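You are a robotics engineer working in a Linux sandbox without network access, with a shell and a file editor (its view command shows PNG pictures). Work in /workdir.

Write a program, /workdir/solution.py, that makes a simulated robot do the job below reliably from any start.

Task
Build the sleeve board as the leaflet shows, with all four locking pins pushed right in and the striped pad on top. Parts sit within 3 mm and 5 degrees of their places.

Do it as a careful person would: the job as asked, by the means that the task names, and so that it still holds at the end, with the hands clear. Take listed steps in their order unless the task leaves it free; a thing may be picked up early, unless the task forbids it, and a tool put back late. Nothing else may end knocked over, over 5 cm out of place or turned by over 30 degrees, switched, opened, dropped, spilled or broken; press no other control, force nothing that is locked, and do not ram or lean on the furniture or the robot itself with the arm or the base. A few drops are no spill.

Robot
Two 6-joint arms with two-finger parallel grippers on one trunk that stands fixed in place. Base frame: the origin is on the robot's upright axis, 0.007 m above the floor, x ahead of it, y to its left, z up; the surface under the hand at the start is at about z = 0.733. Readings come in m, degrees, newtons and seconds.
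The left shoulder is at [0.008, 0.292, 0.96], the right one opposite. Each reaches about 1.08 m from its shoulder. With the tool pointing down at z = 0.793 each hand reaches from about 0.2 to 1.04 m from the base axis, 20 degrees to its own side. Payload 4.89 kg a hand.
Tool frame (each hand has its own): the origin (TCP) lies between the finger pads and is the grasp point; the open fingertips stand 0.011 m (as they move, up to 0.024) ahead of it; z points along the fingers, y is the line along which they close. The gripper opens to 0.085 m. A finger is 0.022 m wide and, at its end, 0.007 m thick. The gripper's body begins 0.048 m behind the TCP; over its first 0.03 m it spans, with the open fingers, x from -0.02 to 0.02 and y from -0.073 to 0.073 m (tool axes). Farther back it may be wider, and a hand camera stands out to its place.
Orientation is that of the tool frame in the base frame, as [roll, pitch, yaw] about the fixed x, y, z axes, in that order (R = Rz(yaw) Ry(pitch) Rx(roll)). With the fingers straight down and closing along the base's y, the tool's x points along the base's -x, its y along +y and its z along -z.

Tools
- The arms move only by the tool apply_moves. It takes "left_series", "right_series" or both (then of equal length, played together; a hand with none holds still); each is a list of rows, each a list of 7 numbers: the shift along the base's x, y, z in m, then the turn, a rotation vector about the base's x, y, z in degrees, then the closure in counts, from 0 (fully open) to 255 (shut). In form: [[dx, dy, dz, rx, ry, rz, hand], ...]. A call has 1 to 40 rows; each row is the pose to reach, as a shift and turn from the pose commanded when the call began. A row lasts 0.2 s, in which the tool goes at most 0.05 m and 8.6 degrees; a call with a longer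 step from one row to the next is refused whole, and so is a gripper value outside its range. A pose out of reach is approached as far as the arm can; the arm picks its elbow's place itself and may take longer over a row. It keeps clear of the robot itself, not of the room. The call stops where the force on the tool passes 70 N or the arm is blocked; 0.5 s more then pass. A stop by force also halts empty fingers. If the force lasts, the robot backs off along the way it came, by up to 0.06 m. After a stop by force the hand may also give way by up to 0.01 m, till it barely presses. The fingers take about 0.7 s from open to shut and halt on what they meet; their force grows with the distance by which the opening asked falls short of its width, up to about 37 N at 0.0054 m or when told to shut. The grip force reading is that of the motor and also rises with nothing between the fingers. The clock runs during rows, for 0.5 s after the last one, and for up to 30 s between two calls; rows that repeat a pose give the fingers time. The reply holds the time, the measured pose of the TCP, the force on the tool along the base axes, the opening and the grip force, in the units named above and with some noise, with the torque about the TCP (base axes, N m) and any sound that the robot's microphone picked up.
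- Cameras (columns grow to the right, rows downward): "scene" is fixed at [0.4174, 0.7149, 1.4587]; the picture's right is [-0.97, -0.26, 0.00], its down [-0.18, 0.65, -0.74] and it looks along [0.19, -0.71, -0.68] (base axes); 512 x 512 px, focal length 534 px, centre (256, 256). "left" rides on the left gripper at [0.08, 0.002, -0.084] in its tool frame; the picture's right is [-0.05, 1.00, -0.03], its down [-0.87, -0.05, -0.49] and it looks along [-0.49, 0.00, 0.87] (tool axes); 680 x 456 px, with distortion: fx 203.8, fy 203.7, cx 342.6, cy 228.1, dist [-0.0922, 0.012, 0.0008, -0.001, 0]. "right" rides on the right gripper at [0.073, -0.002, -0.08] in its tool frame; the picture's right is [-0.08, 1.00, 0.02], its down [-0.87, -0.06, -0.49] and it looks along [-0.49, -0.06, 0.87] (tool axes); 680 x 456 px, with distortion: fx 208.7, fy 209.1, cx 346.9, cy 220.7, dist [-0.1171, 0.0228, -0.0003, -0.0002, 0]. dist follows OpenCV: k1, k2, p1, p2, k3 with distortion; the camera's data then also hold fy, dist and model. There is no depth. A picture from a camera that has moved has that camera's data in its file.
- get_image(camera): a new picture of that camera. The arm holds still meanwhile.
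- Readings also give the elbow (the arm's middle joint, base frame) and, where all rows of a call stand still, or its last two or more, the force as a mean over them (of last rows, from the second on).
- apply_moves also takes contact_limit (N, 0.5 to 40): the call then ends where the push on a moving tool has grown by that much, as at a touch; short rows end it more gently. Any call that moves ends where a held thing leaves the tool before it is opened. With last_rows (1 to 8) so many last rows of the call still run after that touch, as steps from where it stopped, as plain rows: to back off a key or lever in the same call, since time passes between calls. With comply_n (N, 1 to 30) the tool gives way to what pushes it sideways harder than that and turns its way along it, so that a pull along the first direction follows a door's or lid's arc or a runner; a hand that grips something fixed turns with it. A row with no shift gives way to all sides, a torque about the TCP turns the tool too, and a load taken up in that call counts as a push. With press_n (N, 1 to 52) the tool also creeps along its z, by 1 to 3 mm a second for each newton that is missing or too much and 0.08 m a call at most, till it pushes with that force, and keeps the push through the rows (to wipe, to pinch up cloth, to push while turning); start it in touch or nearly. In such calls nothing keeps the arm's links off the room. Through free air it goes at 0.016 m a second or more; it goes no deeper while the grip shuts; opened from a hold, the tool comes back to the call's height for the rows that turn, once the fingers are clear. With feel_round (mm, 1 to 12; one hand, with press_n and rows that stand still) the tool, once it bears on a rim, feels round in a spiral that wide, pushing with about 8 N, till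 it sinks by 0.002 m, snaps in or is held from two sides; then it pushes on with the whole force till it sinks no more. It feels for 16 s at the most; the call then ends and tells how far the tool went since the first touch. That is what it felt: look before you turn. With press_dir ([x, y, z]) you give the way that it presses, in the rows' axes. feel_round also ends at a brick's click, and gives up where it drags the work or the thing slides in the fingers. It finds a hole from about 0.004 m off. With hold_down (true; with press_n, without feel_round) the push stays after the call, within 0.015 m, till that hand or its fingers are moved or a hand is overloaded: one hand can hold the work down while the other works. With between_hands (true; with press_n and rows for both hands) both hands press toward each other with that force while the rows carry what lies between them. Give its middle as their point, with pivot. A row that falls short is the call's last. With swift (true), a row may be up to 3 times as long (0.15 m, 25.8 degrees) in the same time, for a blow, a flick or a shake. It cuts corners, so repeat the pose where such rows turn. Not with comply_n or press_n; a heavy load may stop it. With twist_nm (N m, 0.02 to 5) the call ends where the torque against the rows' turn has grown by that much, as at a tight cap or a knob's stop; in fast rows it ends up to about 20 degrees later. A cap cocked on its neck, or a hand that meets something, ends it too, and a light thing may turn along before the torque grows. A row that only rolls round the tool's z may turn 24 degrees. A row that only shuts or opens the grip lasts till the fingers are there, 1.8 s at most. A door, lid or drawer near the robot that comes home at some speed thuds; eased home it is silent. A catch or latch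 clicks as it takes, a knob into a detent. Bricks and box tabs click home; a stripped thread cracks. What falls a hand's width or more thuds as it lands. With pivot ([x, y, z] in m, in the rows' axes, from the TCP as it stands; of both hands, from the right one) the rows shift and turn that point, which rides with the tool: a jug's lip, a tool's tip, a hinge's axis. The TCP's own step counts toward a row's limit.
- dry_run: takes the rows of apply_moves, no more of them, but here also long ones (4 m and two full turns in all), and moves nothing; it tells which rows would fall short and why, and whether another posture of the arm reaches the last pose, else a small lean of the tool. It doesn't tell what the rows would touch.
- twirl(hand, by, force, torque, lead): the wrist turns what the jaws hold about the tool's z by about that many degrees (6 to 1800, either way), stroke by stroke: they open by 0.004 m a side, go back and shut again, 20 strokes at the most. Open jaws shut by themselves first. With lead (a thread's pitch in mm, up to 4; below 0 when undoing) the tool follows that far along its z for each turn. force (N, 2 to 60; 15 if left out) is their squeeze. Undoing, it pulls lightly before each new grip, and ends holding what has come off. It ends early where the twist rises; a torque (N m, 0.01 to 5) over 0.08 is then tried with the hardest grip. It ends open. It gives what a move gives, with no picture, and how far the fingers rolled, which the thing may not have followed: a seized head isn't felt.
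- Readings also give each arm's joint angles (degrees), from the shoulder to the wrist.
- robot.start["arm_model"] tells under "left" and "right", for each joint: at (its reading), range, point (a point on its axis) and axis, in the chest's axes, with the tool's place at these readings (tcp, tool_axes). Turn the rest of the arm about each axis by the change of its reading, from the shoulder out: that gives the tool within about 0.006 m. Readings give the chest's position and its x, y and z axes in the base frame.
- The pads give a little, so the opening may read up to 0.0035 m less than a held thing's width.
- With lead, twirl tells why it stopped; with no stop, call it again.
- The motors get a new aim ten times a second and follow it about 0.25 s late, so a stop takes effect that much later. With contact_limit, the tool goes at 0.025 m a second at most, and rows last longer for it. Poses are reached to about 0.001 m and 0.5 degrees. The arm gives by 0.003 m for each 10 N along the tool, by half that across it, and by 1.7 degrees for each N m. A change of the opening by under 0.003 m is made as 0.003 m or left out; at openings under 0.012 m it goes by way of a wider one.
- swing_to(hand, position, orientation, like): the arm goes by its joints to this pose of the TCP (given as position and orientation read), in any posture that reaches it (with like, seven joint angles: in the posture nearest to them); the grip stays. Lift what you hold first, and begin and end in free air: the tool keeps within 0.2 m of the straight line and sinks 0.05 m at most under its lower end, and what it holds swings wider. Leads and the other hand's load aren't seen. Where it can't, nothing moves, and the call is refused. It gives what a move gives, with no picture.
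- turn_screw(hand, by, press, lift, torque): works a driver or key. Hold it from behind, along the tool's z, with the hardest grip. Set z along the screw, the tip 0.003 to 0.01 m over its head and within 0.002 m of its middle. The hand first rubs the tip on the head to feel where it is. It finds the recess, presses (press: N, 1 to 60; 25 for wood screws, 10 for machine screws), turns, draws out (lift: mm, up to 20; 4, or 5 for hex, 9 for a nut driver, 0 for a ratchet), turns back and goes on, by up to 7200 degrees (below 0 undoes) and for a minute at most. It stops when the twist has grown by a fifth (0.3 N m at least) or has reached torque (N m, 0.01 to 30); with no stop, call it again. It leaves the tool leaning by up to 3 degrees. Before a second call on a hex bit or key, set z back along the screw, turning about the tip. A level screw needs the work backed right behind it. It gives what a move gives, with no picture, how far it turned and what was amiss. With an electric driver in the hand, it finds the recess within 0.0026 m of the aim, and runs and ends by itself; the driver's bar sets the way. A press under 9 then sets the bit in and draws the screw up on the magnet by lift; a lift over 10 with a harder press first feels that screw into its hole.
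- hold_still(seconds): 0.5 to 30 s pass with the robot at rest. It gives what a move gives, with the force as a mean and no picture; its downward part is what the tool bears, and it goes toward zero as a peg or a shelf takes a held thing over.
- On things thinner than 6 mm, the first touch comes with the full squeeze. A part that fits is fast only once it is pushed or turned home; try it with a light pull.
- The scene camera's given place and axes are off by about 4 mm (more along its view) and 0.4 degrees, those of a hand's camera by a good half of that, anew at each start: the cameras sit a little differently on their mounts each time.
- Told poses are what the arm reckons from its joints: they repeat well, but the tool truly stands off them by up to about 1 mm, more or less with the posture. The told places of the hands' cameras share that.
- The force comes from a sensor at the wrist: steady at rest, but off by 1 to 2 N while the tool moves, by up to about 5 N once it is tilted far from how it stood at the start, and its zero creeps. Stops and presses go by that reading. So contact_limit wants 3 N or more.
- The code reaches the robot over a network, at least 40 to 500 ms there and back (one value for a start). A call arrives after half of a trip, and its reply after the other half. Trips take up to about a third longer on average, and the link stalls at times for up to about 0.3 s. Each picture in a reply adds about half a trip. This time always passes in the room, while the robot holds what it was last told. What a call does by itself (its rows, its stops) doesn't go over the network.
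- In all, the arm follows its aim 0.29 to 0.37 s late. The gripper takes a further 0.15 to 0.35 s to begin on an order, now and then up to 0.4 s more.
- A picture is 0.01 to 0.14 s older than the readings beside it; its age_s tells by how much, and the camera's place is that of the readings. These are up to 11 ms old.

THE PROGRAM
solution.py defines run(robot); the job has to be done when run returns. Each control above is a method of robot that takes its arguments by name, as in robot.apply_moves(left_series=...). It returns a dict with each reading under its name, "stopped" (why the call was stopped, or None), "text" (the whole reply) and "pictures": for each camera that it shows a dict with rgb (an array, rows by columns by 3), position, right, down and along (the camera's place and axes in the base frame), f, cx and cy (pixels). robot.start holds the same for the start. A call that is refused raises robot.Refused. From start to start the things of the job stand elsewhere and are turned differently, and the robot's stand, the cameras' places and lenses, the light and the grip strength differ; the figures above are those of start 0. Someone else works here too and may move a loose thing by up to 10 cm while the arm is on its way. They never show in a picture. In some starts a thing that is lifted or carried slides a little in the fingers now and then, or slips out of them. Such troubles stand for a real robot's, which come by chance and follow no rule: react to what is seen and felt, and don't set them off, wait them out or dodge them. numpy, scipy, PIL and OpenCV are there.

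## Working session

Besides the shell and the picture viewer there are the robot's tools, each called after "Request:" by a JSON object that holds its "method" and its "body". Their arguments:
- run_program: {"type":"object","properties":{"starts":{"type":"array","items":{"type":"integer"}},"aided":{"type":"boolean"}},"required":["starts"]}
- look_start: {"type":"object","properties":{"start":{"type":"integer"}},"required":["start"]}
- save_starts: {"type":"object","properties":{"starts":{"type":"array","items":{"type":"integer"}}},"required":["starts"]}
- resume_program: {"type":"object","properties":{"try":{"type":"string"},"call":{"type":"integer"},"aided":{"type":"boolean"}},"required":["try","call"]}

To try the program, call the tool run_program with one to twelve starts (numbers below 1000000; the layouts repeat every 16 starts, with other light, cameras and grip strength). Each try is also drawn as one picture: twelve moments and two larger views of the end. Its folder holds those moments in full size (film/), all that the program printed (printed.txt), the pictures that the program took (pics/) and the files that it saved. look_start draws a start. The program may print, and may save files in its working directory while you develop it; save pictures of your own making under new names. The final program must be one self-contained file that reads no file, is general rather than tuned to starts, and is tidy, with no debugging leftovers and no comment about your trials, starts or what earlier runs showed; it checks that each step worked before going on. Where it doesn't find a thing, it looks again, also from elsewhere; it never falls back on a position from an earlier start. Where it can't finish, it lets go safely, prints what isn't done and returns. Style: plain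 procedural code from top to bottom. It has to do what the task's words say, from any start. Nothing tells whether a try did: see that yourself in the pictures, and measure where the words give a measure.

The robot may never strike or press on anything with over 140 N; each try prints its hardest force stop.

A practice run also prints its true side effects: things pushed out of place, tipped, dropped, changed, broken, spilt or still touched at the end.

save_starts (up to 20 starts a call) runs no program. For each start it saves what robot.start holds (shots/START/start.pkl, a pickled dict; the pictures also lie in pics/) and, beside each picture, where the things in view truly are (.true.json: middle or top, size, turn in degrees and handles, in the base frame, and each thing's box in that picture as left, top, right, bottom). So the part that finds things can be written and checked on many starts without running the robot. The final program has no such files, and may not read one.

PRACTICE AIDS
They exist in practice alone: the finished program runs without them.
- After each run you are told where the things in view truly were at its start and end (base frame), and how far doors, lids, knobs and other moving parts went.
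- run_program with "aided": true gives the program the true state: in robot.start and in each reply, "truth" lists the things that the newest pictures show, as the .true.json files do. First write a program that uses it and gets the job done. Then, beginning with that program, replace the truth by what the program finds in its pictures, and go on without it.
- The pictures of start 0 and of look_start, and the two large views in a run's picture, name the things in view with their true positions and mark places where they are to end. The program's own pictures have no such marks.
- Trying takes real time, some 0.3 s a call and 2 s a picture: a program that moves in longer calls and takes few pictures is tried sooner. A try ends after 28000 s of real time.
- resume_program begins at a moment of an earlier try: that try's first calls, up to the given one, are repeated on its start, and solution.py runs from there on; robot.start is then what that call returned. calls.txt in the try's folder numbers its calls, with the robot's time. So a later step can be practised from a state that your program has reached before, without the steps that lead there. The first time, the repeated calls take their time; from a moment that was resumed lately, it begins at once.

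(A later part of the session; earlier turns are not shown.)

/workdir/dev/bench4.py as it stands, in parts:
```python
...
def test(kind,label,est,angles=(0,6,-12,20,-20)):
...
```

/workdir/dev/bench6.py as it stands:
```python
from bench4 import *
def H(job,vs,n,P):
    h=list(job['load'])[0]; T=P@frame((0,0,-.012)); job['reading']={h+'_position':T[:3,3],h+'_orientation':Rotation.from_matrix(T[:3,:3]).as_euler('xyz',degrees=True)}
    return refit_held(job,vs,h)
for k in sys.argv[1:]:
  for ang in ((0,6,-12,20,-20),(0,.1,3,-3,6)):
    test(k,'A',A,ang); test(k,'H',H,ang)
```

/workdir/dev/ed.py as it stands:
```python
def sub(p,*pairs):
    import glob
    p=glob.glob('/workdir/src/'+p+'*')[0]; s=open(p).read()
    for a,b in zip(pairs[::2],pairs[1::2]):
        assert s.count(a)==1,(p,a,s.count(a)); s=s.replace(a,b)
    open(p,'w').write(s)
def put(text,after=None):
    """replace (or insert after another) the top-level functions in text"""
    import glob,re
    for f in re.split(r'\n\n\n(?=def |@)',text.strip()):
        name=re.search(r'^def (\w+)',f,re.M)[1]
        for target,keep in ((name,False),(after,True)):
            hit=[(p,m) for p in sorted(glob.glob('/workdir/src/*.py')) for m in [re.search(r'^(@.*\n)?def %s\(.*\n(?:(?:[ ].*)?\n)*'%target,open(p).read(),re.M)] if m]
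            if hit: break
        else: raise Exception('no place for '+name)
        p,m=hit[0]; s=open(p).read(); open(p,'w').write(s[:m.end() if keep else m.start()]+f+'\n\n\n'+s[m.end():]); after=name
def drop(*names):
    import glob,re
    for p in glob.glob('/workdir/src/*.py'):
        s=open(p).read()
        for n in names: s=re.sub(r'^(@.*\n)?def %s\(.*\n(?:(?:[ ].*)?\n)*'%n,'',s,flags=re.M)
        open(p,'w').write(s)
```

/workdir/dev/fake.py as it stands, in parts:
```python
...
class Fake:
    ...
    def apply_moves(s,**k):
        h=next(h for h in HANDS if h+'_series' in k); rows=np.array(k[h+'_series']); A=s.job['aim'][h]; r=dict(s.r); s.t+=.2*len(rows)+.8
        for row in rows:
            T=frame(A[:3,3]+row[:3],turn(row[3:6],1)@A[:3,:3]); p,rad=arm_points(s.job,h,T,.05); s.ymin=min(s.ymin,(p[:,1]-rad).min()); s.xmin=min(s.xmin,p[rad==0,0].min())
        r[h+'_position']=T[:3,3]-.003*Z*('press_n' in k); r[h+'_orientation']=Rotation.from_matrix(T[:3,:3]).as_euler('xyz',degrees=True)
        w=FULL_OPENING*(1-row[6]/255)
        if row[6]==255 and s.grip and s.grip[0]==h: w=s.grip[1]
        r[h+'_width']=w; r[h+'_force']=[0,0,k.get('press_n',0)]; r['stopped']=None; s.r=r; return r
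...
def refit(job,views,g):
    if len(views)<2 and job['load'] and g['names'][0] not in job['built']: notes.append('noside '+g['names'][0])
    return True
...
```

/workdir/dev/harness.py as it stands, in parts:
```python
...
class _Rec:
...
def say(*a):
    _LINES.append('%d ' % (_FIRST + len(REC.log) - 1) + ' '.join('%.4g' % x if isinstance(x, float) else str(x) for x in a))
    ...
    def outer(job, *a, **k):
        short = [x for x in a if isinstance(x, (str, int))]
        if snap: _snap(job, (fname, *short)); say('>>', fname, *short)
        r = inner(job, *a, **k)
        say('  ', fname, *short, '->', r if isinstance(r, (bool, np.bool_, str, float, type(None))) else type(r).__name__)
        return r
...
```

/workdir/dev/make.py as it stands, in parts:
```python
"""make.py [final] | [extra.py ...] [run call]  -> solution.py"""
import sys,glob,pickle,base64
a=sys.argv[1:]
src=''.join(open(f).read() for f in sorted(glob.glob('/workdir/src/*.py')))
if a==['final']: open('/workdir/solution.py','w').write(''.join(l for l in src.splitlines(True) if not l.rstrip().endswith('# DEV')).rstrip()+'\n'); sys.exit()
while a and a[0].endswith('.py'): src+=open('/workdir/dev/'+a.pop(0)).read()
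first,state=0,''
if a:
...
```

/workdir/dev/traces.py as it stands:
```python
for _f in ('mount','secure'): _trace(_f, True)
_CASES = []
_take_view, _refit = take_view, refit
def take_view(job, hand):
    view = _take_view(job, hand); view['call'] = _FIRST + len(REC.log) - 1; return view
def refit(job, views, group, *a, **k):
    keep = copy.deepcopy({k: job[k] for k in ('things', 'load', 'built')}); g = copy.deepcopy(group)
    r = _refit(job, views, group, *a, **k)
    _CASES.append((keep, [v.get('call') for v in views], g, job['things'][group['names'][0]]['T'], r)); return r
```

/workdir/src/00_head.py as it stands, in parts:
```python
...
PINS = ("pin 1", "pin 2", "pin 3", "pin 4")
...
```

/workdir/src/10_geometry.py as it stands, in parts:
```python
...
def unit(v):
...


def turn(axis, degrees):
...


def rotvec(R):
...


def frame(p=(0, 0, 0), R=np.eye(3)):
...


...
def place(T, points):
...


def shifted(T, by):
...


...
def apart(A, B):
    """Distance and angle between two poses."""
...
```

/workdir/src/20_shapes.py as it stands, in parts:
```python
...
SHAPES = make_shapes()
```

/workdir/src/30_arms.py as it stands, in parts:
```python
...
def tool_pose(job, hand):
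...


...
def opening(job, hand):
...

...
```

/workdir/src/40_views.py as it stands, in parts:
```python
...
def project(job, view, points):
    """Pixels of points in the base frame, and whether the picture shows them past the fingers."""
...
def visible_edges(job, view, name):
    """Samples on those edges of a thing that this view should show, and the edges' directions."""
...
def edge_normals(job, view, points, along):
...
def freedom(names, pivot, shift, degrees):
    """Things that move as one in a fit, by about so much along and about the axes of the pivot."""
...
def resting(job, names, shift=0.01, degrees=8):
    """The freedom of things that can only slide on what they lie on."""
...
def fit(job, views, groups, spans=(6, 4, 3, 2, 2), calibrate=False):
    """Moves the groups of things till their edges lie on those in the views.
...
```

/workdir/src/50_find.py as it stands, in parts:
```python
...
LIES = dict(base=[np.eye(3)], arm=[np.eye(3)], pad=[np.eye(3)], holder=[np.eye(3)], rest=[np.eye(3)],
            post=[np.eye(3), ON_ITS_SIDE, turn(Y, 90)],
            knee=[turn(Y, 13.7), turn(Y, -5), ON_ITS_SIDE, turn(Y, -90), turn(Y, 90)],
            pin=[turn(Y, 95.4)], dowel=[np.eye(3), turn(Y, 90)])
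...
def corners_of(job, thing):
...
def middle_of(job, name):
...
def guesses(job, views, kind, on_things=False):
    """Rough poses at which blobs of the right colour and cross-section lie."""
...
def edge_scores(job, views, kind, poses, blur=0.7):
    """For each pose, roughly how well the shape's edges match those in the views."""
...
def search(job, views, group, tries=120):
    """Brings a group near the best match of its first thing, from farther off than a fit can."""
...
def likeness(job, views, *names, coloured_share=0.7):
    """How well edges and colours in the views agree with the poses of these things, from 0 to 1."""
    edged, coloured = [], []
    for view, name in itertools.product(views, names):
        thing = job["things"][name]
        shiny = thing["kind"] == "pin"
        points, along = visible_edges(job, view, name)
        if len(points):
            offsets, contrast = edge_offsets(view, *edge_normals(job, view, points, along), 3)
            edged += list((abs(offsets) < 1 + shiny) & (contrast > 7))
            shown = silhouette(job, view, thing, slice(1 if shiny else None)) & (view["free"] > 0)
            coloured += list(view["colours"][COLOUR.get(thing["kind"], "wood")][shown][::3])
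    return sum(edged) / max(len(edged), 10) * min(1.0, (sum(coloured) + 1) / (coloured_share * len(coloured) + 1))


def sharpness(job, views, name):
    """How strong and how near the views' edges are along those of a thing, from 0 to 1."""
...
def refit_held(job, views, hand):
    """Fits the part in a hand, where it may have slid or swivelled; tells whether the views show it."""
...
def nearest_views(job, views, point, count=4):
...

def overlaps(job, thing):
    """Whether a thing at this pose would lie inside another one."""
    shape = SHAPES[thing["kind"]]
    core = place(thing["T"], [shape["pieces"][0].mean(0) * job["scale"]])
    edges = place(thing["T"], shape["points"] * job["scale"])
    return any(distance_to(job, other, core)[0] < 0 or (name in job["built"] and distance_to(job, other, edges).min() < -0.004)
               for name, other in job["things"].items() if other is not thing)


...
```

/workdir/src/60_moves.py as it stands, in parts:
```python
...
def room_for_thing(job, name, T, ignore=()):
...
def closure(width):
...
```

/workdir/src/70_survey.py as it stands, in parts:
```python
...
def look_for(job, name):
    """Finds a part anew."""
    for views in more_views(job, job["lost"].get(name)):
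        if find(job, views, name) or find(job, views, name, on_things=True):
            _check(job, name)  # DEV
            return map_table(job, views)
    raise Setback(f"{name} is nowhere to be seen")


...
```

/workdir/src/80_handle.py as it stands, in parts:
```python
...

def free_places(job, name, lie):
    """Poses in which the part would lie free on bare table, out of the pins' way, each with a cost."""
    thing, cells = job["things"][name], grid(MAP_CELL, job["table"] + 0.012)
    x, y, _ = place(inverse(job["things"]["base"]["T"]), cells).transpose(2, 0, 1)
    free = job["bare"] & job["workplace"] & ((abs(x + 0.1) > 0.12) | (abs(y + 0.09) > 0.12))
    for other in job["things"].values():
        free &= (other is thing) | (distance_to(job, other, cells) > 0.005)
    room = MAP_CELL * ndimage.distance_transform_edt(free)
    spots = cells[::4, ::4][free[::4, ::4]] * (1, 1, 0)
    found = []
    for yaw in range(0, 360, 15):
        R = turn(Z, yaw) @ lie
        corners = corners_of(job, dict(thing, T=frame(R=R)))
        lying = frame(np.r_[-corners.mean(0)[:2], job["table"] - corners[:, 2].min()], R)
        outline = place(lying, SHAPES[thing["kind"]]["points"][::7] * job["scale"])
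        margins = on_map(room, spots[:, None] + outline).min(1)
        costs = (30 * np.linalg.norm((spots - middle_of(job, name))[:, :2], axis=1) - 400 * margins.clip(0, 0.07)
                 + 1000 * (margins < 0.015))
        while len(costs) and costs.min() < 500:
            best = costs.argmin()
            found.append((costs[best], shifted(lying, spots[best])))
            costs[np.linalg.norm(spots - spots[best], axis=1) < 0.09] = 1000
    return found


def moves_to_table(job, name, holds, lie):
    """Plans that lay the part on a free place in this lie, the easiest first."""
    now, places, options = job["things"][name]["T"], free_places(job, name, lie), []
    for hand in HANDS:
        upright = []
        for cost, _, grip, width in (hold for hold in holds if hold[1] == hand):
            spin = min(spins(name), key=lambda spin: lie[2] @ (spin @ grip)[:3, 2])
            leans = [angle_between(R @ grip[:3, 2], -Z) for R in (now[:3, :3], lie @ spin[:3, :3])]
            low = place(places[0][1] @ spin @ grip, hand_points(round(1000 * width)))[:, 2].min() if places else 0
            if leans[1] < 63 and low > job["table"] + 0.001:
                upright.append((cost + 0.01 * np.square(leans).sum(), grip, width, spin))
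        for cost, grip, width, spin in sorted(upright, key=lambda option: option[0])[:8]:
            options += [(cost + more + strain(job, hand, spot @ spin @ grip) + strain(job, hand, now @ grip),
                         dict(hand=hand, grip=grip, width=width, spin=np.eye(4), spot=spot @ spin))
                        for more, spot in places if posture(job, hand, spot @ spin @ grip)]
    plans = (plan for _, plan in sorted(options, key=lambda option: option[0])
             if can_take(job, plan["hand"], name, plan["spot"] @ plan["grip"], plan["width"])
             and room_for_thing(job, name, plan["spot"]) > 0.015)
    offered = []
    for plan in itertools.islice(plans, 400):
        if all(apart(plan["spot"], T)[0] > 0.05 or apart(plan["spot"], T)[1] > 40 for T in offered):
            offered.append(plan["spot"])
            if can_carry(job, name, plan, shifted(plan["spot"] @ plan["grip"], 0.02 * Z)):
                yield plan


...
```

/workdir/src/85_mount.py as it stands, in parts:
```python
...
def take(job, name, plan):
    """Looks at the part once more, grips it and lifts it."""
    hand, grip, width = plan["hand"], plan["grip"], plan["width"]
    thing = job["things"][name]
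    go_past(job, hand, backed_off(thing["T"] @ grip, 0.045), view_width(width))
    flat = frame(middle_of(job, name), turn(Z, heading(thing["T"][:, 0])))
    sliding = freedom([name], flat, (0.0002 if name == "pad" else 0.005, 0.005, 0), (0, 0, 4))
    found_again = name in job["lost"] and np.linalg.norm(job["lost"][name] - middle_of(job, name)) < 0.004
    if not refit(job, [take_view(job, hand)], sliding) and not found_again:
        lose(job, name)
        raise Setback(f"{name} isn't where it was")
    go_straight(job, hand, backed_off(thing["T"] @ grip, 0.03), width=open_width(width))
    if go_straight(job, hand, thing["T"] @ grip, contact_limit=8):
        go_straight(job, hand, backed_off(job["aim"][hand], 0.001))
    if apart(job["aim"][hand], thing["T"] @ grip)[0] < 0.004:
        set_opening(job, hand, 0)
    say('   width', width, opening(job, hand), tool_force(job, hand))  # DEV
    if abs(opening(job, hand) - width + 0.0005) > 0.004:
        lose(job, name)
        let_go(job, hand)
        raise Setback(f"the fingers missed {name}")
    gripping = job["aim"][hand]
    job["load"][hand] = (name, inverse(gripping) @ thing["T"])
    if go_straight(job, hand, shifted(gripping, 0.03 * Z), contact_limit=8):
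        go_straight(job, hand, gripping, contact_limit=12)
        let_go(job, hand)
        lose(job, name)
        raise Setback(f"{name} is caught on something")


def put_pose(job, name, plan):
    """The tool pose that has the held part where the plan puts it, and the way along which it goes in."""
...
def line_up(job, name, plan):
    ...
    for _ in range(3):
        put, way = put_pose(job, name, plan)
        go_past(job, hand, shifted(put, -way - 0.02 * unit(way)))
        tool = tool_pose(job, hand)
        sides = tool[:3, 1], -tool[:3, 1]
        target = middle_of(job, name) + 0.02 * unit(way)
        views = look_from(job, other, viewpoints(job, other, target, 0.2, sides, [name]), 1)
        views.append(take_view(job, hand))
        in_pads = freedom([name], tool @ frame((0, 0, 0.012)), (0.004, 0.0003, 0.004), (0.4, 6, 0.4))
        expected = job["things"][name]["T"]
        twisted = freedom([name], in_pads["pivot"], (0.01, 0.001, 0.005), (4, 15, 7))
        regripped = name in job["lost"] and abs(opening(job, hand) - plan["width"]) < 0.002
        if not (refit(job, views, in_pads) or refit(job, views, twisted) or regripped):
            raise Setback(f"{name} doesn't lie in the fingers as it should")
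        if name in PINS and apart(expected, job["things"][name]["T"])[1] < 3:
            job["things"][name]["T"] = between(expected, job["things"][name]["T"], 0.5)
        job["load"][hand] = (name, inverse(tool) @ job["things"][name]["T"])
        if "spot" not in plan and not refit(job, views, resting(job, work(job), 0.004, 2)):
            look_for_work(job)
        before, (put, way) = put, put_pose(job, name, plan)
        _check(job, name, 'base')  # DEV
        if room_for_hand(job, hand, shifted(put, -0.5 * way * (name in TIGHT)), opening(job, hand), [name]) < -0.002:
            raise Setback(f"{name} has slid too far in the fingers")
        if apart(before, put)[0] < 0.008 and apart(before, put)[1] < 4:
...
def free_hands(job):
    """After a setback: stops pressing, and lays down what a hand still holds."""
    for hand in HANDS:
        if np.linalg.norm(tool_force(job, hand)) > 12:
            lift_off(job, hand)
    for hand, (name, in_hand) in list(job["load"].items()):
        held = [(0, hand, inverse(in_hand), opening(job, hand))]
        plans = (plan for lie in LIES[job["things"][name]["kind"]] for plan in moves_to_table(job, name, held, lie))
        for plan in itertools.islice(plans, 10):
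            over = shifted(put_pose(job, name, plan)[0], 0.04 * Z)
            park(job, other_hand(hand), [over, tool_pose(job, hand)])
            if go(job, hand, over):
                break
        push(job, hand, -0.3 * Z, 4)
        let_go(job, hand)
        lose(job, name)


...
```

View /workdir/v/a.png

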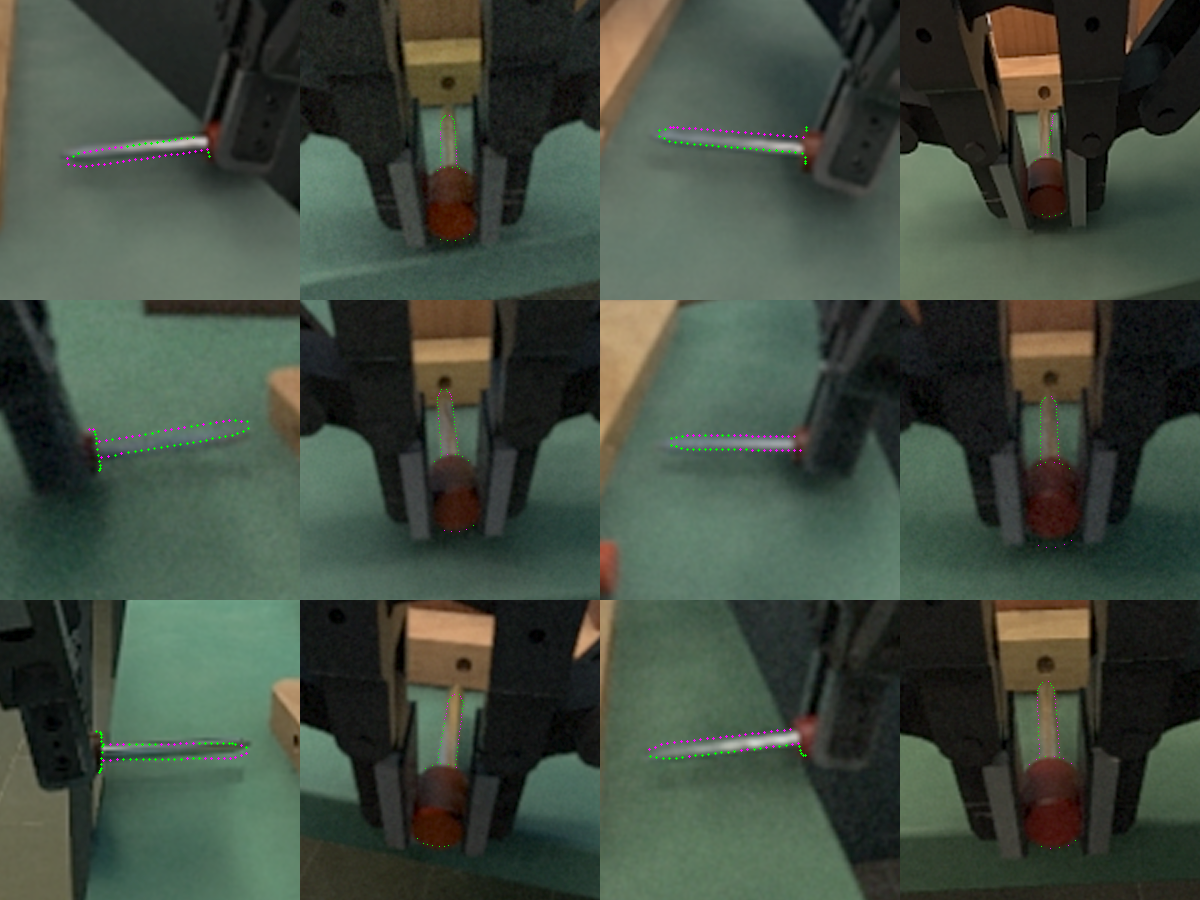

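```bash
cd /workdir/dev; cat > bench8.py <<'E'
import sys; which=sys.argv[1]; sys.argv=sys.argv[:1]
from bench6 import *
old=M.edge_offsets
def sh(span,sat):
    def f(job,views,name):
        marks=[]
        for view in views:
            p,a=visible_edges(job,view,name)
            if len(p):
                o,c=old(view,*edge_normals(job,view,p,a),span); marks+=list(np.exp(-o**2/3)*np.clip((c-1.5*view['grain'])/sat,0,1))
        return sum(marks)/max(len(marks),10)
    return f
def outside(job,views,name,w=1.):
    """edge contrast, minus the contrast just outside the silhouette"""
    th=job['things'][name]; s=job['scale']; marks=[]
    for view in views:
        p=place(th['T'],np.outer(np.arange(.024,.07,.0025),Z)*s); ok=project(job,view,p)[1]
        if ok.sum()<5: continue
        p=p[ok]; side=unit(np.cross(th['T'][:3,2],p-view['told'][:3,3]))
        at=project(job,view,p[:,None]+side[:,None]*(s*.003*np.array([-2.2,-1.4,-.7,0,.7,1.4,2.2]))[:,None])[0].astype(np.float32)
        c=np.sqrt(cv2.remap(view['light'],at,None,cv2.INTER_LINEAR)[...,:3].astype(float)); c=ndimage.uniform_filter1d(c,3,0)
        d=np.linalg.norm(c-c[:,[0,-1]].mean(1,keepdims=True),axis=2); d=d/(d+15)
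        marks+=list(d[:,2:5].mean(1)-d[:,[0,1,5,6]].mean(1))
    return base(job,views,name)+w*sum(marks)/max(len(marks),10)
base=M.sharpness; ang=(0,.1,3,-3,6)
for lab,f in {'a':[('1.5/15',sh(1.5,15)),('1.5/6',sh(1.5,6))],'b':[('out',outside),('out3',lambda *a:outside(*a,w=3))]}[which]:
    M.sharpness=f; test('pin',lab,H,ang)
E
export OPENBLAS_NUM_THREADS=1; python3 bench8.py a >/tmp/o1 & python3 bench8.py b; wait; cat /tmp/o1
```

```text
out still p50/p90/max side,axial,deg [0.6 1.9 3.4] [0.5 1.7 5. ] [0.5 1.9 2.7] | moved p90 [2.5 4.6 2.2] bad [2 1 2 2 0] bad&ok 7 good&rej 0 86s
out3 still p50/p90/max side,axial,deg [0.8 3.2 9.5] [0.9 4.7 5.9] [0.8 2.8 7.6] | moved p90 [2.5 5.  2.2] bad [4 1 3 1 0] bad&ok 9 good&rej 0 89s
1.5/15 still p50/p90/max side,axial,deg [0.6 1.5 3.3] [0.7 1.2 5.5] [0.5 1.4 2.4] | moved p90 [2.7 4.  2.6] bad [1 0 2 2 3] bad&ok 8 good&rej 0 72s
1.5/6 still p50/p90/max side,axial,deg [0.6 1.3 2. ] [0.7 1.2 1.9] [0.5 1.4 2.4] | moved p90 [2.6 3.7 2.8] bad [0 0 1 2 6] bad&ok 9 good&rej 0 64s
```

```bash
cd /workdir/dev; python3 - <<'E'
from ed import *
sub('50','''points, along), 3)
            marks += list(np.exp(-offsets ** 2 / 3) * np.clip((contrast - 1.5 * view["grain"]) / 15, 0, 1))''','''points, along), 1.5)
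            marks += list(np.exp(-offsets ** 2 / 3) * np.clip((contrast - 1.5 * view["grain"]) / 8, 0, 1))''')
sub('85','''        in_pads = freedom([name], tool @ frame((0, 0, 0.012)), (0.004, 0.0003, 0.004), (0.4, 6, 0.4))
''','','''        twisted = freedom([name], in_pads["pivot"], (0.01, 0.001, 0.005), (4, 15, 7))
''','','refit(job, views, in_pads) or refit(job, views, twisted) or regripped','refit_held(job, views, hand) or regripped',
'''        if name in PINS and apart(expected, job["things"][name]["T"])[1] < 3:
''','''        if name in PINS and np.less(apart(expected, job["things"][name]["T"]), (0.005, 3)).all():
''',
'''    gripping = job["aim"][hand]
''','''    gripping = job["taken at"] = job["aim"][hand]
''',
'''        plans = (plan for lie in LIES[job["things"][name]["kind"]] for plan in moves_to_table(job, name, held, lie))
        for plan in itertools.islice(plans, 10):
            over = shifted(put_pose(job, name, plan)[0], 0.04 * Z)
''','''        places = (put_pose(job, name, plan)[0] for lie in LIES[job["things"][name]["kind"]]
                  for plan in moves_to_table(job, name, held, lie, above=0.008))
        for T in [*itertools.islice(places, 4), job["taken at"]]:
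            over = shifted(T, 0.03 * Z)
''')
sub('80','def free_places(job, name, lie):','def free_places(job, name, lie, above):','job["table"] - corners[:, 2].min()], R)','job["table"] + above - corners[:, 2].min()], R)',
'''def moves_to_table(job, name, holds, lie):
    """Plans that lay the part on a free place in this lie, the easiest first."""''','''def moves_to_table(job, name, holds, lie, above=0.0):
    """Plans that bring the part on to or just above a free place in this lie, the easiest first."""''','free_places(job, name, lie), []','free_places(job, name, lie, above), []')
E
cat fake.py
```

```text
"""fake.py run ...: planning test with an ideal robot. env SEEDS (perturbed copies), DROP (prob), V verbose"""
from top import *
import time, t1 as M
class Fake:
    class Refused(Exception): pass
    def __init__(s,job): s.job=job; s.r=dict(job['reading']); s.r['pictures']={}; s.t=0; s.grip=None; s.ymin=0; s.xmin=1
    def apply_moves(s,**k):
        h=next(h for h in HANDS if h+'_series' in k); rows=np.array(k[h+'_series']); A=s.job['aim'][h]; r=dict(s.r); s.t+=.2*len(rows)+.8
        for row in rows:
            T=frame(A[:3,3]+row[:3],turn(row[3:6],1)@A[:3,:3]); p,rad=arm_points(s.job,h,T,.05); s.ymin=min(s.ymin,(p[:,1]-rad).min()); s.xmin=min(s.xmin,p[rad==0,0].min())
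        r[h+'_position']=T[:3,3]-.003*Z*('press_n' in k); r[h+'_orientation']=Rotation.from_matrix(T[:3,:3]).as_euler('xyz',degrees=True)
        w=FULL_OPENING*(1-row[6]/255)
        if row[6]==255 and s.grip and s.grip[0]==h: w=s.grip[1]
        r[h+'_width']=w; r[h+'_force']=[0,0,k.get('press_n',0)]; r['stopped']=None; s.r=r; return r
V=os.environ.get('V'); notes=[]
M.say=lambda *a: (print(*a) if V else None); M._check=lambda *a:None; M.print=lambda *a: notes.append(str(a[0]))
M.take_view=lambda job,h:dict(hand=h); M.standing_out=lambda *a:0
def refit(job,views,g):
    if len(views)<2 and job['load'] and g['names'][0] not in job['built']: notes.append('noside '+g['names'][0])
    return True
M.refit=refit
_take,_let,_line=M.take,M.let_go,M.line_up
def take(job,n,p):
    T=job['things'][n]['T']@p['grip']; notes.append('%s%s:%s%d'%('MOVE ' if 'spot' in p else '',n[0]+n[-1],p['hand'][0],angle_between(T[:3,2],-Z)+.5)); job['robot'].grip=(p['hand'],p['width'])
    try: _take(job,n,p)
    except Setback: job['robot'].grip=None; raise
def let_go(job,h): job['robot'].grip=None; _let(job,h)
def line_up(job,n,p):
    if rng.random()<float(os.environ.get('DROP',0)):
        a,b=middle_of(job,n),put_pose(job,n,p)[0][:3,3]; th=job['things'][n]; L=LIES[th['kind']]; t=rng.random()
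        for i in range(999):
            R=turn(Z,rng.random()*360 if SHAPES[th['kind']]['radius']<.15 else heading(th['T'][:,0])+10*rng.normal())@L[rng.integers(len(L))]; c=SHAPES[th['kind']]['corners']*job['scale']@R.T
            T=frame(np.r_[(a+t*(b-a))[:2]+(.02+.001*i)*rng.normal(size=2),job['table']-c[:,2].min()],R)
            if room_for_thing(job,n,T)>0 and on_map(job['bare'],T[:3,3]): break
        th['T']=T; notes.append('DROP'); job['robot'].grip=None; del job['load'][p['hand']]; go_straight(job,p['hand'],shifted(job['aim'][p['hand']],.05*Z)); M.lose(job,n); raise Setback('')
    _line(job,n,p)
def push_home(job,n,p):
    put,way=put_pose(job,n,p); go_straight(job,p['hand'],shifted(put,-.5*way*(n in DOWELS))); return True
def set_down(job,n,p): go_straight(job,p['hand'],put_pose(job,n,p)[0]); job['things'][n]['T']=p['spot']; M.let_go(job,p['hand'])
def push(job,h,way,limit):
    if h in job['load']: go_straight(job,h,shifted(job['aim'][h],Z*(job['table']-corners_of(job,job['things'][job['load'][h][0]])[:,2].min())))
_lose=M.lose; kept={}
def lose(job,n): kept[n]=job['things'][n]; _lose(job,n)
def look_for(job,n):
    k=len(M.views_round(job,job['lost'][n])); job['things'][n]=kept[n]
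    if k<3: notes.append(f'only {k} views')
for f in (take,let_go,push_home,set_down,push,lose,look_for,line_up): setattr(M,f.__name__,f)
def start(r,seed):
    global rng; rng=np.random.default_rng(seed+1000*int(r.split('start')[1])); d=rundir(r); S=pickle.load(open(d+'/snaps.pkl','rb')); k=min(S['snaps']); job=pickle.loads(zlib.decompress(S['snaps'][k][1]))
    job['reading']=[x[2] for x in pickle.load(open(d+'/rec.pkl','rb'))[:k+1] if 'left_position' in x[2]][-1]; job.update(secured=[],hindered=[],setbacks=0,chance=np.random.default_rng(0)); job['robot']=Fake(job)
    for c in sorted(S['snaps']):
        for n,t in pickle.loads(zlib.decompress(S['snaps'][c][1]))['things'].items():
            if n not in job['things']: job['things'][n]=truth_things([t for x in pickle.load(open(d+'/rec.pkl','rb'))[:k] for t in x[2].get('truth',[]) if KIND.get(t['name'])==n][:1],job['scale']).get(n,t)
    if 'bounds' not in job:
        for l in ('bare','top','clutter','workplace'): job[l]=job[l][16:]
        job['clutter'][:22]=0; corners=np.vstack([corners_of(job,t) for t in job['things'].values()]); reach=np.vstack([OWN_SPACE,corners+(.28,.21,0),corners-(0,.21,0)]); job['bounds']=reach.min(0),reach.max(0)
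    if seed:
        f=rng.uniform(.93,1.08)/job['scale']; dz=rng.uniform(.73,.75)-job['table']
        for t in job['things'].values(): t['T']=shifted(t['T'],Z*(dz+(f-1)*(t['T'][2,3]-job['table'])))
        job['scale']*=f; job['table']+=dz
        for i in range(int(os.environ.get('MOVED',0))):
            n=rng.choice(os.environ.get('WHO',','.join(ORDER)).split(',')); th=job['things'][n]
            for i in range(99):
                T=shifted(th['T'],turn(Z,rng.random()*360)@X*rng.uniform(.03,.1))
                if room_for_thing(job,n,T)>0.005 and on_map(job['bare'],corners_of(job,dict(th,T=T))).all():
                    if n in PINS: T=frame(np.r_[T[:2,3],job['table']+.0098*job['scale']],turn(Z,heading(T[:,2]))@LIES['pin'][0])
                    notes.append(f"({n} moved {(T-th['T'])[:2,3]})"); th['T']=T; break
    return job
def latest(r): return r if 'start' in r else os.path.basename(os.path.dirname([f for f in sorted(glob.glob(f'/workdir/runs/*/snaps.pkl')) if int(f.split('start')[1].split('/')[0])%16==int(r) and pickle.load(open(f,'rb'))['first']==0 and pickle.load(open(f,'rb'))['snaps']][-1]))
if __name__=='__main__':
  for r in sys.argv[1:]:
    r=latest(r)
    for seed in eval(os.environ.get('SEEDS','[0]')):
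        notes.clear(); job=start(r,seed); t0=time.time(); M.build(job); M.withdraw(job); ok=len(job['secured'])==10
        short=[n for n in notes if n and (os.environ.get('ALL') or ':' not in n or 'MOVE' in n or int(n.split(':')[1][1:])>25)]
        print(r[9:],seed,'OK' if ok else 'FAIL','%ds y%.2f x%.2f'%(time.time()-t0,job['robot'].ymin,job['robot'].xmin),'; '.join(k+('' if c==1 else f' x{c}') for k,g in itertools.groupby(short) for c in [len(list(g))])[:260],flush=True)
```

```bash
cd /workdir/dev; python3 - <<'E'
from ed import *
put('''
def let_lean(job, views, name):
    """Tilts a part against the things next to it, where that suits the views better than lying level."""
    thing = job["things"][name]
    shape, level = SHAPES[thing["kind"]], thing["T"]
    size = np.ptp(shape["corners"], axis=0)
    tilts = np.minimum(np.degrees(0.035 / np.sqrt(size @ size - size ** 2)), 15)
    pivot = frame(shape["pieces"][0].mean(0) * job["scale"])
    tried = [(sharpness(job, views, name) + 0.07, level)]
    for rise in (0, 0.01, 0.025) if room_for_thing(job, name, level) < 0.01 else ():
        thing["T"] = shifted(level, rise * Z)
        search(job, views, freedom([name], thing["T"] @ pivot, 0.003 + 0.02 * size.max(), tilts), 400)
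        fit(job, views, [freedom([name], thing["T"] @ pivot, 0.005, 5)], (4, 3, 2, 2))
        room = min(room_for_thing(job, name, thing["T"]), corners_of(job, thing)[:, 2].min() - job["table"])
        if abs(room) < 0.004:
            tried.append((sharpness(job, views, name), thing["T"]))
    thing["T"] = max(tried, key=lambda result: result[0])[1]


def find(job, views, name, fallen=False):
    """Looks for a thing anywhere in the views; enters it in the job's things if it is there.

    A fallen part may also lie on other things or lean on them."""
    kind = name.split()[0]
    job["things"].pop(name, None)
    long, small = SHAPES[kind]["radius"] > 0.15, kind in ("pin", "dowel")
    best = (0.6, None)
    for score, spot, lying in guesses(job, views, kind, fallen):
        close = nearest_views(job, views, (spot @ lying)[:3, 3], 3 + fallen)
        if best[0] > 1 + 0.7 * fallen or not close:
            continue
        yaws = np.arange(0, 360, {"pin": 3, "dowel": 45, "post": 360}.get(kind, 180))
        poses = [spot @ frame(R=turn(Z, yaw)) @ lying for yaw in yaws]
        for T in [poses[edge_scores(job, close, kind, poses, 1.5).argmax()]] if small else poses:
            thing = job["things"][name] = dict(kind=kind, T=T)
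            search(job, close, freedom([name], spot, (0.002, 0.002, 0) if small else (0.015, 0.008, 0),
                                       (0, 0, 2 if long else 10)))
            fit(job, close, [resting(job, [name])], (4, 3, 2))
            if fallen:
                let_lean(job, close, name)
            quality = likeness(job, close, name) + 0.5 * (score - 0.4)
            if fallen and quality > 0.6:
                quality += sharpness(job, close, name)
            if quality > best[0] and not overlaps(job, thing):
                best = (quality, thing)
            del job["things"][name]
    if best[1]:
        job["things"][name] = best[1]
        if fallen: say('   found', name, best[0], middle_of(job, name) * 1000, best[1]['T'][2, :3] * 57.3)  # DEV
    return bool(best[1])
''',after='overlaps')
sub('70','find(job, views, name) or find(job, views, name, on_things=True)','find(job, views, name, fallen=True)')
E
cat >> traces.py <<'E'
_refit_held, _find, _look_for = refit_held, find, look_for
def refit_held(job, views, hand):
    keep = copy.deepcopy({k: job[k] for k in ('things', 'load', 'built')}); n = job['load'][hand][0]
    g = freedom([n], tool_pose(job, hand) @ frame((0, 0, 0.012)), (0.004, 0.0003, 0.004), (0.4, 6, 0.4))
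    r = _refit_held(job, views, hand)
    _CASES.append((keep, [v.get('call') for v in views], g, job['things'][n]['T'], r)); return r
_FINDS = []
def find(job, views, name, fallen=False):
    if fallen:
        _FINDS.append((name, [v.get('call') for v in views], _zlib.compress(_pickle.dumps({k: v for k, v in job.items() if k not in ('robot', 'reading')}))))
        _pickle.dump(_FINDS, open('finds.pkl', 'wb'))
    return _find(job, views, name, fallen)
E
cat > exp5.py <<'E'


# dev only: forced drops
_P = dict(post=.35, knee=.35, pin=.2, arm=.35, dowel=.3, pad=.5)
_play, _rng, _seen, _look0 = play, [], set(), look_for
def play(job, hand, poses, width=None, **options):
    if not _rng: _rng.append(np.random.default_rng(int(job['shoulder']['left'][2] * 1e4 + job['reading']['left_position'][0] * 1e8)))
    name = job['load'].get(hand, [None])[0]
    if name and name not in _seen and not options and len(poses) > 8:
        _seen.add(name)
        if _rng[0].random() < _P[name.split()[0]]:
            k = int(_rng[0].integers(2, min(len(poses) - 3, 12))); aim = job['aim'][hand]
            rows = [[*(T[:3, 3] - aim[:3, 3]), *rotvec(T[:3, :3] @ aim[:3, :3].T), 255 if i < k else closure(opening(job, hand) + .02)] for i, T in enumerate(poses[:k + 3])]
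            job['reading'] = job['robot'].apply_moves(**{hand + '_series': np.array(rows).tolist()})
            job['closure'][hand] = rows[-1][6]; job['aim'][hand] = tool_pose(job, hand)
            say('FORCED DROP', name, k, len(poses), 'height', tool_pose(job, hand)[2, 3] - job['table'])
            return _play(job, hand, [job['aim'][hand]], 0)
    return _play(job, hand, poses, width, **options)
def look_for(job, name):
    try: return _look0(job, name)
    except Setback as e:
        if 'nowhere' in str(e): say(e); raise RuntimeError('gave up')
        raise
E
sed -i "s/^M.refit=refit/M.refit=refit; M.refit_held=lambda job,views,h: refit(job,views,dict(names=[job['load'][h][0]]))/" fake.py
export OPENBLAS_NUM_THREADS=1; python3 fake.py 10 & python3 fake.py 6; wait; cd ..; python3 dev/make.py
```

```text
2006 0 OK 26s y-0.61 x0.20 MOVE ke:l30Traceback (most recent call last):
  File "/workdir/dev/fake.py", line 74, in <module>
    notes.clear(); job=start(r,seed); t0=time.time(); M.build(job); M.withdraw(job); ok=len(job['secured'])==10
                                                      ~~~~~~~^^^^^
  File "<string>", line 1929, in build
  File "<string>", line 1929, in <genexpr>
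  File "<string>", line 1908, in attempt
  File "<string>", line 1918, in add_part
  File "<string>", line 1882, in mount
  File "/workdir/dev/fake.py", line 45, in look_for
    k=len(M.views_round(job,job['lost'][n])); job['things'][n]=kept[n]
                            ~~~~~~~~~~~^^^
KeyError: 'pad'
```

Request:
{"method": "run_program", "body": {"starts": [26,2006,42,66], "aided": true}}

```text
start 26: the program ran to its end; ended at 697 s after 293 calls; force stops 0; side effects: none; picture: runs/027_start26/film.png
truly, at the start (base frame, m): base board middle [0.397, 0.045, 0.761], turned -87.0 degrees; straight post middle [0.329, 0.41, 0.812], turned 118.0 degrees; knee post middle [0.613, 0.289, 0.807], turned -123.0 degrees; arm board middle [0.526, 0.044, 0.759], turned -90.0 degrees; locking pin middle [0.354, -0.209, 0.766], turned -84.0 degrees; locking pin middle [0.359, -0.26, 0.766], turned -84.0 degrees; locking pin middle [0.364, -0.311, 0.766], turned -84.0 degrees; locking pin middle [0.369, -0.362, 0.766], turned -84.0 degrees; dowel middle [0.461, -0.216, 0.762], turned 171.0 degrees; dowel middle [0.501, -0.263, 0.762], turned -70.0 degrees; striped pad middle [0.634, 0.018, 0.759], turned -96.0 degrees; pin rest middle [0.363, -0.285, 0.759], turned -84.0 degrees; sleeve board leaflet middle [0.784, -0.093, 0.875], turned -92.0 degrees; post holder middle [0.516, 0.419, 0.762], turned -104.0 degrees; tape measure middle [0.838, -0.488, 0.781], turned -56.0 degrees
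truly, at the end (base frame, m): base board middle [0.4, 0.042, 0.761], turned -88.0 degrees; straight post middle [0.395, 0.191, 0.816], turned -88.0 degrees; knee post middle [0.399, 0.067, 0.816], turned -88.0 degrees; arm board middle [0.4, 0.043, 0.87], turned -88.0 degrees; locking pin middle [0.39, 0.104, 0.87], turned -88.0 degrees; locking pin middle [0.372, 0.103, 0.762], turned -88.0 degrees; locking pin middle [0.386, 0.191, 0.869], turned -88.0 degrees; locking pin middle [0.369, 0.19, 0.763], turned -88.0 degrees; striped pad middle [0.399, 0.044, 0.89], turned -88.0 degrees; pin rest middle [0.364, -0.286, 0.759], turned -84.0 degrees; post holder middle [0.516, 0.419, 0.762], turned -104.0 degrees
the fingers missed pin 2
the fingers missed pin 2
the sleeve board is built
real 900 s, cpu 129 s

start 2006: the program ran to its end; ended at 738 s after 278 calls; force stops 0; side effects: none; picture: runs/027_start2006/film.png
truly, at the start (base frame, m): base board middle [0.644, -0.037, 0.744], turned -96.0 degrees; straight post middle [0.893, 0.221, 0.791], turned 55.0 degrees; knee post middle [0.926, 0.373, 0.748], turned 109.0 degrees; arm board middle [0.8, 0.036, 0.742], turned -87.0 degrees; locking pin middle [0.725, -0.29, 0.749], turned -74.0 degrees; locking pin middle [0.738, -0.335, 0.749], turned -74.0 degrees; locking pin middle [0.751, -0.379, 0.749], turned -74.0 degrees; locking pin middle [0.764, -0.424, 0.749], turned -74.0 degrees; dowel middle [0.931, -0.315, 0.745], turned -55.0 degrees; dowel middle [0.597, -0.28, 0.745], turned 96.0 degrees; striped pad middle [0.903, -0.019, 0.742], turned -86.0 degrees; pin rest middle [0.746, -0.357, 0.742], turned -74.0 degrees; post holder middle [0.729, 0.353, 0.745], turned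 -39.0 degrees
truly, at the end (base frame, m): base board middle [0.647, -0.037, 0.744], turned -96.0 degrees; straight post middle [0.66, 0.098, 0.794], turned -96.0 degrees; knee post middle [0.649, -0.014, 0.794], turned -96.0 degrees; arm board middle [0.646, -0.036, 0.843], turned -96.0 degrees; locking pin middle [0.637, 0.1, 0.746], turned -96.0 degrees; locking pin middle [0.645, 0.02, 0.843], turned -95.0 degrees; locking pin middle [0.652, 0.099, 0.843], turned -96.0 degrees; locking pin middle [0.629, 0.021, 0.745], turned -96.0 degrees; striped pad middle [0.646, -0.036, 0.862], turned -96.0 degrees
the sleeve board is built
real 912 s, cpu 128 s

start 42: the program ran to its end; ended at 811 s after 313 calls; force stops 0; side effects: none; picture: runs/027_start42/film.png
truly, at the start (base frame, m): base board middle [0.397, 0.045, 0.761], turned -87.0 degrees; straight post middle [0.329, 0.41, 0.812], turned 118.0 degrees; knee post middle [0.619, 0.3, 0.807], turned -123.0 degrees; arm board middle [0.526, 0.044, 0.759], turned -90.0 degrees; locking pin middle [0.354, -0.209, 0.766], turned -84.0 degrees; locking pin middle [0.359, -0.26, 0.766], turned -84.0 degrees; locking pin middle [0.364, -0.311, 0.766], turned -84.0 degrees; locking pin middle [0.369, -0.362, 0.766], turned -84.0 degrees; dowel middle [0.461, -0.216, 0.762], turned 171.0 degrees; dowel middle [0.501, -0.263, 0.762], turned -70.0 degrees; striped pad middle [0.634, 0.018, 0.759], turned -96.0 degrees; post holder middle [0.516, 0.419, 0.762], turned -104.0 degrees; pin rest middle [0.363, -0.285, 0.759], turned -84.0 degrees; sleeve board leaflet middle [0.784, -0.093, 0.875], turned -92.0 degrees
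truly, at the end (base frame, m): base board middle [0.403, 0.048, 0.761], turned -86.0 degrees; straight post middle [0.393, 0.196, 0.816], turned -86.0 degrees; knee post middle [0.401, 0.073, 0.816], turned -87.0 degrees; arm board middle [0.402, 0.048, 0.87], turned -87.0 degrees; locking pin middle [0.391, 0.109, 0.87], turned -87.0 degrees; locking pin middle [0.373, 0.107, 0.762], turned -86.0 degrees; locking pin middle [0.384, 0.196, 0.869], turned -86.0 degrees; locking pin middle [0.367, 0.194, 0.763], turned -86.0 degrees; striped pad middle [0.403, 0.048, 0.89], turned -86.0 degrees; pin rest middle [0.367, -0.285, 0.759], turned -84.0 degrees; post holder middle [0.516, 0.419, 0.762], turned -104.0 degrees
the fingers missed pin 2
the sleeve board is built
real 1049 s, cpu 135 s

start 66: the program ran to its end; ended at 851 s after 310 calls; force stops 0; side effects: none; picture: runs/027_start66/film.png
truly, at the start (base frame, m): base board middle [0.74, -0.002, 0.753], turned -80.0 degrees; straight post middle [0.652, 0.239, 0.805], turned 179.0 degrees; knee post middle [0.74, 0.569, 0.758], turned -112.0 degrees; arm board middle [0.872, -0.018, 0.752], turned -88.0 degrees; locking pin middle [0.709, -0.278, 0.759], turned -87.0 degrees; locking pin middle [0.713, -0.329, 0.759], turned -87.0 degrees; locking pin middle [0.716, -0.38, 0.759], turned -87.0 degrees; locking pin middle [0.719, -0.432, 0.759], turned -87.0 degrees; dowel middle [0.856, -0.398, 0.755], turned -102.0 degrees; dowel middle [0.83, -0.362, 0.755], turned 48.0 degrees; striped pad middle [0.952, 0.041, 0.752], turned -90.0 degrees; pin rest middle [0.715, -0.355, 0.752], turned -87.0 degrees; post holder middle [0.746, 0.374, 0.754], turned -93.0 degrees
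truly, at the end (base frame, m): base board middle [0.741, -0.002, 0.753], turned -80.0 degrees; straight post middle [0.715, 0.145, 0.809], turned 100.0 degrees; knee post middle [0.736, 0.023, 0.809], turned -80.0 degrees; arm board middle [0.74, -0.001, 0.863], turned -80.0 degrees; locking pin middle [0.689, 0.14, 0.755], turned -80.0 degrees; locking pin middle [0.723, 0.058, 0.863], turned -80.0 degrees; locking pin middle [0.706, 0.144, 0.862], turned -80.0 degrees; locking pin middle [0.705, 0.054, 0.755], turned -80.0 degrees; striped pad middle [0.74, -0.001, 0.883], turned -80.0 degrees
the sleeve board is built
real 1150 s, cpu 127 s
```

```bash
cd /workdir; ls runs | tail -14; for s in 26 42; do dev/tr 027_start$s | awk '/mount pin 1/{p=1} /secure pin 2/{p=0} p' | cut -c1-150; echo; done; cat dev/calls.py
```

```text
021_start15
022_start11
023_start1
023_start11
023_start4
023_start5
024_start1003
024_start2006
024_start26
024_start28
027_start2006
027_start26
027_start42
027_start66
74 >> mount pin 1
74 plan left [ 1. -0. 0.2]
74 ERR pin 1 [ 2.2 -0.2 0.5] -84 90
77 refit pin 1 1 [(0.78), (0.82)] [ 0. 0.2 -0.6] [-1.5 -0. -0. ]
80 width 0.01637 0.0165 [-0.5 0.3 1.1]
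85 held pin 1 2 [80.1 75.6 75.3 76.5 75.7] [-0.6 -0.2 0.8] [-0.2 1.2 -0. ]
85 refit base 2 [(0.88)] [0.8 1.2 0. ] [ 0. 0. -0.1]
85 ERR pin 1 [ 0.4 1.9 -1. ] -87 90
89 bear right [-3.2 0.4 49.4] -0.1395 0
89 at [ 0.2 -66.2 0.4] F [-0. -0.9 0.8] ['press_n', 'press_dir', 'hold_down'] 
90 at [-0.3 3.7 -0.6] F [-0.1 2.2 -0.7] ['contact_limit'] CONTACT
95 mount pin 1 -> None
95 >> secure pin 1
97 refit base 2 [(0.92)] [1.9 0.6 0. ] [ 0. 0. -0.5]
97 out pin 1 [78. -0. 66.3 -0. ]
97 secure pin 1 -> None
97 >> mount pin 2
97 plan right [ 0.9 -0.2 0.3]
97 ERR pin 2 [ 1.7 -0.1 0.5] -84 90
99 refit pin 2 1 [(0.87)] [ 0. 0.2 -1.1] [ 0.4 -0. -0. ]
102 width 0.01637 0.038 [ 1.3 -0.4 0. ]
104 SETBACK the fingers missed pin 2
104 >> mount pin 2
111 found pin 2 1.86 [ 359.3 -261.3 766.5] [-57.3 0. -0. ]
111 ERR pin 2 [0.8 1.7 0.5] -84 90
111 plan right [ 0.9 -0.2 0.3]
111 ERR pin 2 [0.8 1.7 0.5] -84 90
113 refit pin 2 1 [(0.81), (0.87)] [-0. 0.2 -0.4] [ 3.2 -0. -0. ]
116 width 0.01637 0.038 [1.6 0. 0.2]
118 SETBACK the fingers missed pin 2
118 >> mount pin 2
124 found pin 2 1.866 [ 360. -262.3 766.5] [-57.3 -0. 0. ]
124 plan left [ 1. -0. 0.2]
127 refit pin 2 1 [(0.76), (0.68)] [0. 0.1 0.6] [ 0.7 0. -0. ]
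130 width 0.01637 0.0165 [-1.3 -0.3 1.2]
135 held pin 2 2 [89.7 81.9 74.4 85.3 82.6] [0.4 0. 0. ] [-0.2 0.3 -0. ]
135 refit base 2 [(0.91)] [0.4 0.6 0. ] [ 0. 0. -0.]
139 bear right [-6.6 -0.2 50.6] -0.1145 15
139 at [ 0.3 -66.2 0.6] F [ 0.7 -0.9 0.2] ['press_n', 'press_dir', 'hold_down'] 
140 at [-0.4 3.7 -0.4] F [ 0.2 1.8 -0.1] ['contact_limit'] CONTACT
144 mount pin 2 -> None

74 >> mount pin 1
74 plan left [1. 0. 0.2]
77 refit pin 1 1 [(1.0)] [ 0. -0.7 -0.3] [-0.5 -0. 0. ]
80 width 0.01637 0.0163 [ 0.2 -0.2 -0.3]
85 held pin 1 2 [92.9 89.7 74.8 86.3 87.7] [-0.1 0.1 -0.7] [ 0.1 0.9 -0. ]
85 refit base 2 [(0.9)] [0.5 0.5 0. ] [ 0. 0. -0.2]
89 bear right [-5.4 -3.8 51.1] -0.4306 0
89 at [ 0.3 -65.8 0.9] F [-0.1 0.2 -1. ] ['press_n', 'press_dir', 'hold_down'] 
90 at [ 0.1 -52.4 0.5] F [ 1.4 2.6 -1.9] ['contact_limit'] CONTACT
91 at [ 0. -49.6 0.3] F [ 0.1 3.2 -2.4] ['contact_limit'] CONTACT
92 at [-0.2 6.3 0.6] F [ -1.5 -12.7 1.9] ['contact_limit'] 
97 mount pin 1 -> None
97 >> secure pin 1
99 refit base 2 [(0.92)] [0.9 0.5 0. ] [ 0. 0. -0.4]
99 out pin 1 [92.9 0.2 82.9 0.2]
99 secure pin 1 -> None
99 >> mount pin 2
99 plan right [ 0.9 -0.2 0.3]
101 refit pin 2 1 [(0.95)] [-0. 0.7 -0.4] [ 0.4 0. -0. ]
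104 width 0.01637 0.0384 [ 0.4 -0.3 0.3]
106 SETBACK the fingers missed pin 2
106 >> mount pin 2
113 found pin 2 1.805 [ 359.5 -262.3 766.1] [-57.3 -0. -0. ]
113 plan right [ 0.9 -0.3 0.3]
115 refit pin 2 1 [(0.89)] [ 0. -0.7 -0.7] [-1. -0. -0.]
118 width 0.01637 0.0163 [ 1.9 -0.5 3.1]
123 held pin 2 2 [80.7 77.6 72.7 73.9 78.1] [-0.7 0.1 1.4] [ 0.5 1. -0. ]
123 refit base 2 [(0.91)] [0.9 0.1 0. ] [-0. -0. 0.1]
123 ERR pin 2 [-3.4 0.7 0.5] -88 90
127 bear left [-6.1 1.7 50.7] -0.1306 0
127 at [ 0.1 -66. 0.3] F [0.4 0.6 0.3] ['press_n', 'press_dir', 'hold_down'] 
128 at [ -0.5 -55.1 0.6] F [ 0.1 4.5 -1.2] ['contact_limit'] CONTACT
129 at [ -0.4 -51.7 0.7] F [-0.4 5.5 0.2] ['contact_limit'] CONTACT
130 at [-0.1 1.2 0.8] F [-0.5 4.9 -0.9] ['contact_limit'] CONTACT
134 mount pin 2 -> None

"""calls.py run a b [names]: short log of calls"""
from at import *
r,a,b=sys.argv[1],int(sys.argv[2]),int(sys.argv[3]); d=rundir(r); L=pickle.load(open(d+'/rec.pkl','rb')); f=pickle.load(open(d+'/snaps.pkl','rb'))['first']
np.set_printoptions(precision=1); last={}
for i in range(a,min(b+1,f+len(L))):
    n,k,x=L[i-f]; h=next((h for h in HANDS if h+'_series' in k),None)
    o=[i,x.get('clock')]
    if 'refused' in x: print(i,x); continue
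    if h: o+=[h[0],len(k[h+'_series']),{a:b for a,b in k.items() if 'series' not in a and a!='press_dir'} or '',np.array(x[h+'_position'])*1000,'w%.1f'%(x[h+'_width']*1000),'F',x['left_force'],x['right_force'],(x['stopped'] or '')[:int(os.environ.get('W',22))]]
    else: o+=[n,*k.values()]
    if 'heard' in x.get('text',''): o+=[l for l in x['text'].split('\n') if 'heard' in l]
    for w in sys.argv[4:]:
        t=[(t['centre'],t['yaw'],t['tilt']) for t in x.get('truth',[]) if t['name'].startswith(w)]
        new=[q for q in t if q not in last.get(w,[])]
        if new: o+=[w,*new]
        last[w]=last.get(w,[])+new
    print(' '.join(map(str,o)).replace("'",'').replace(', ',','))
```

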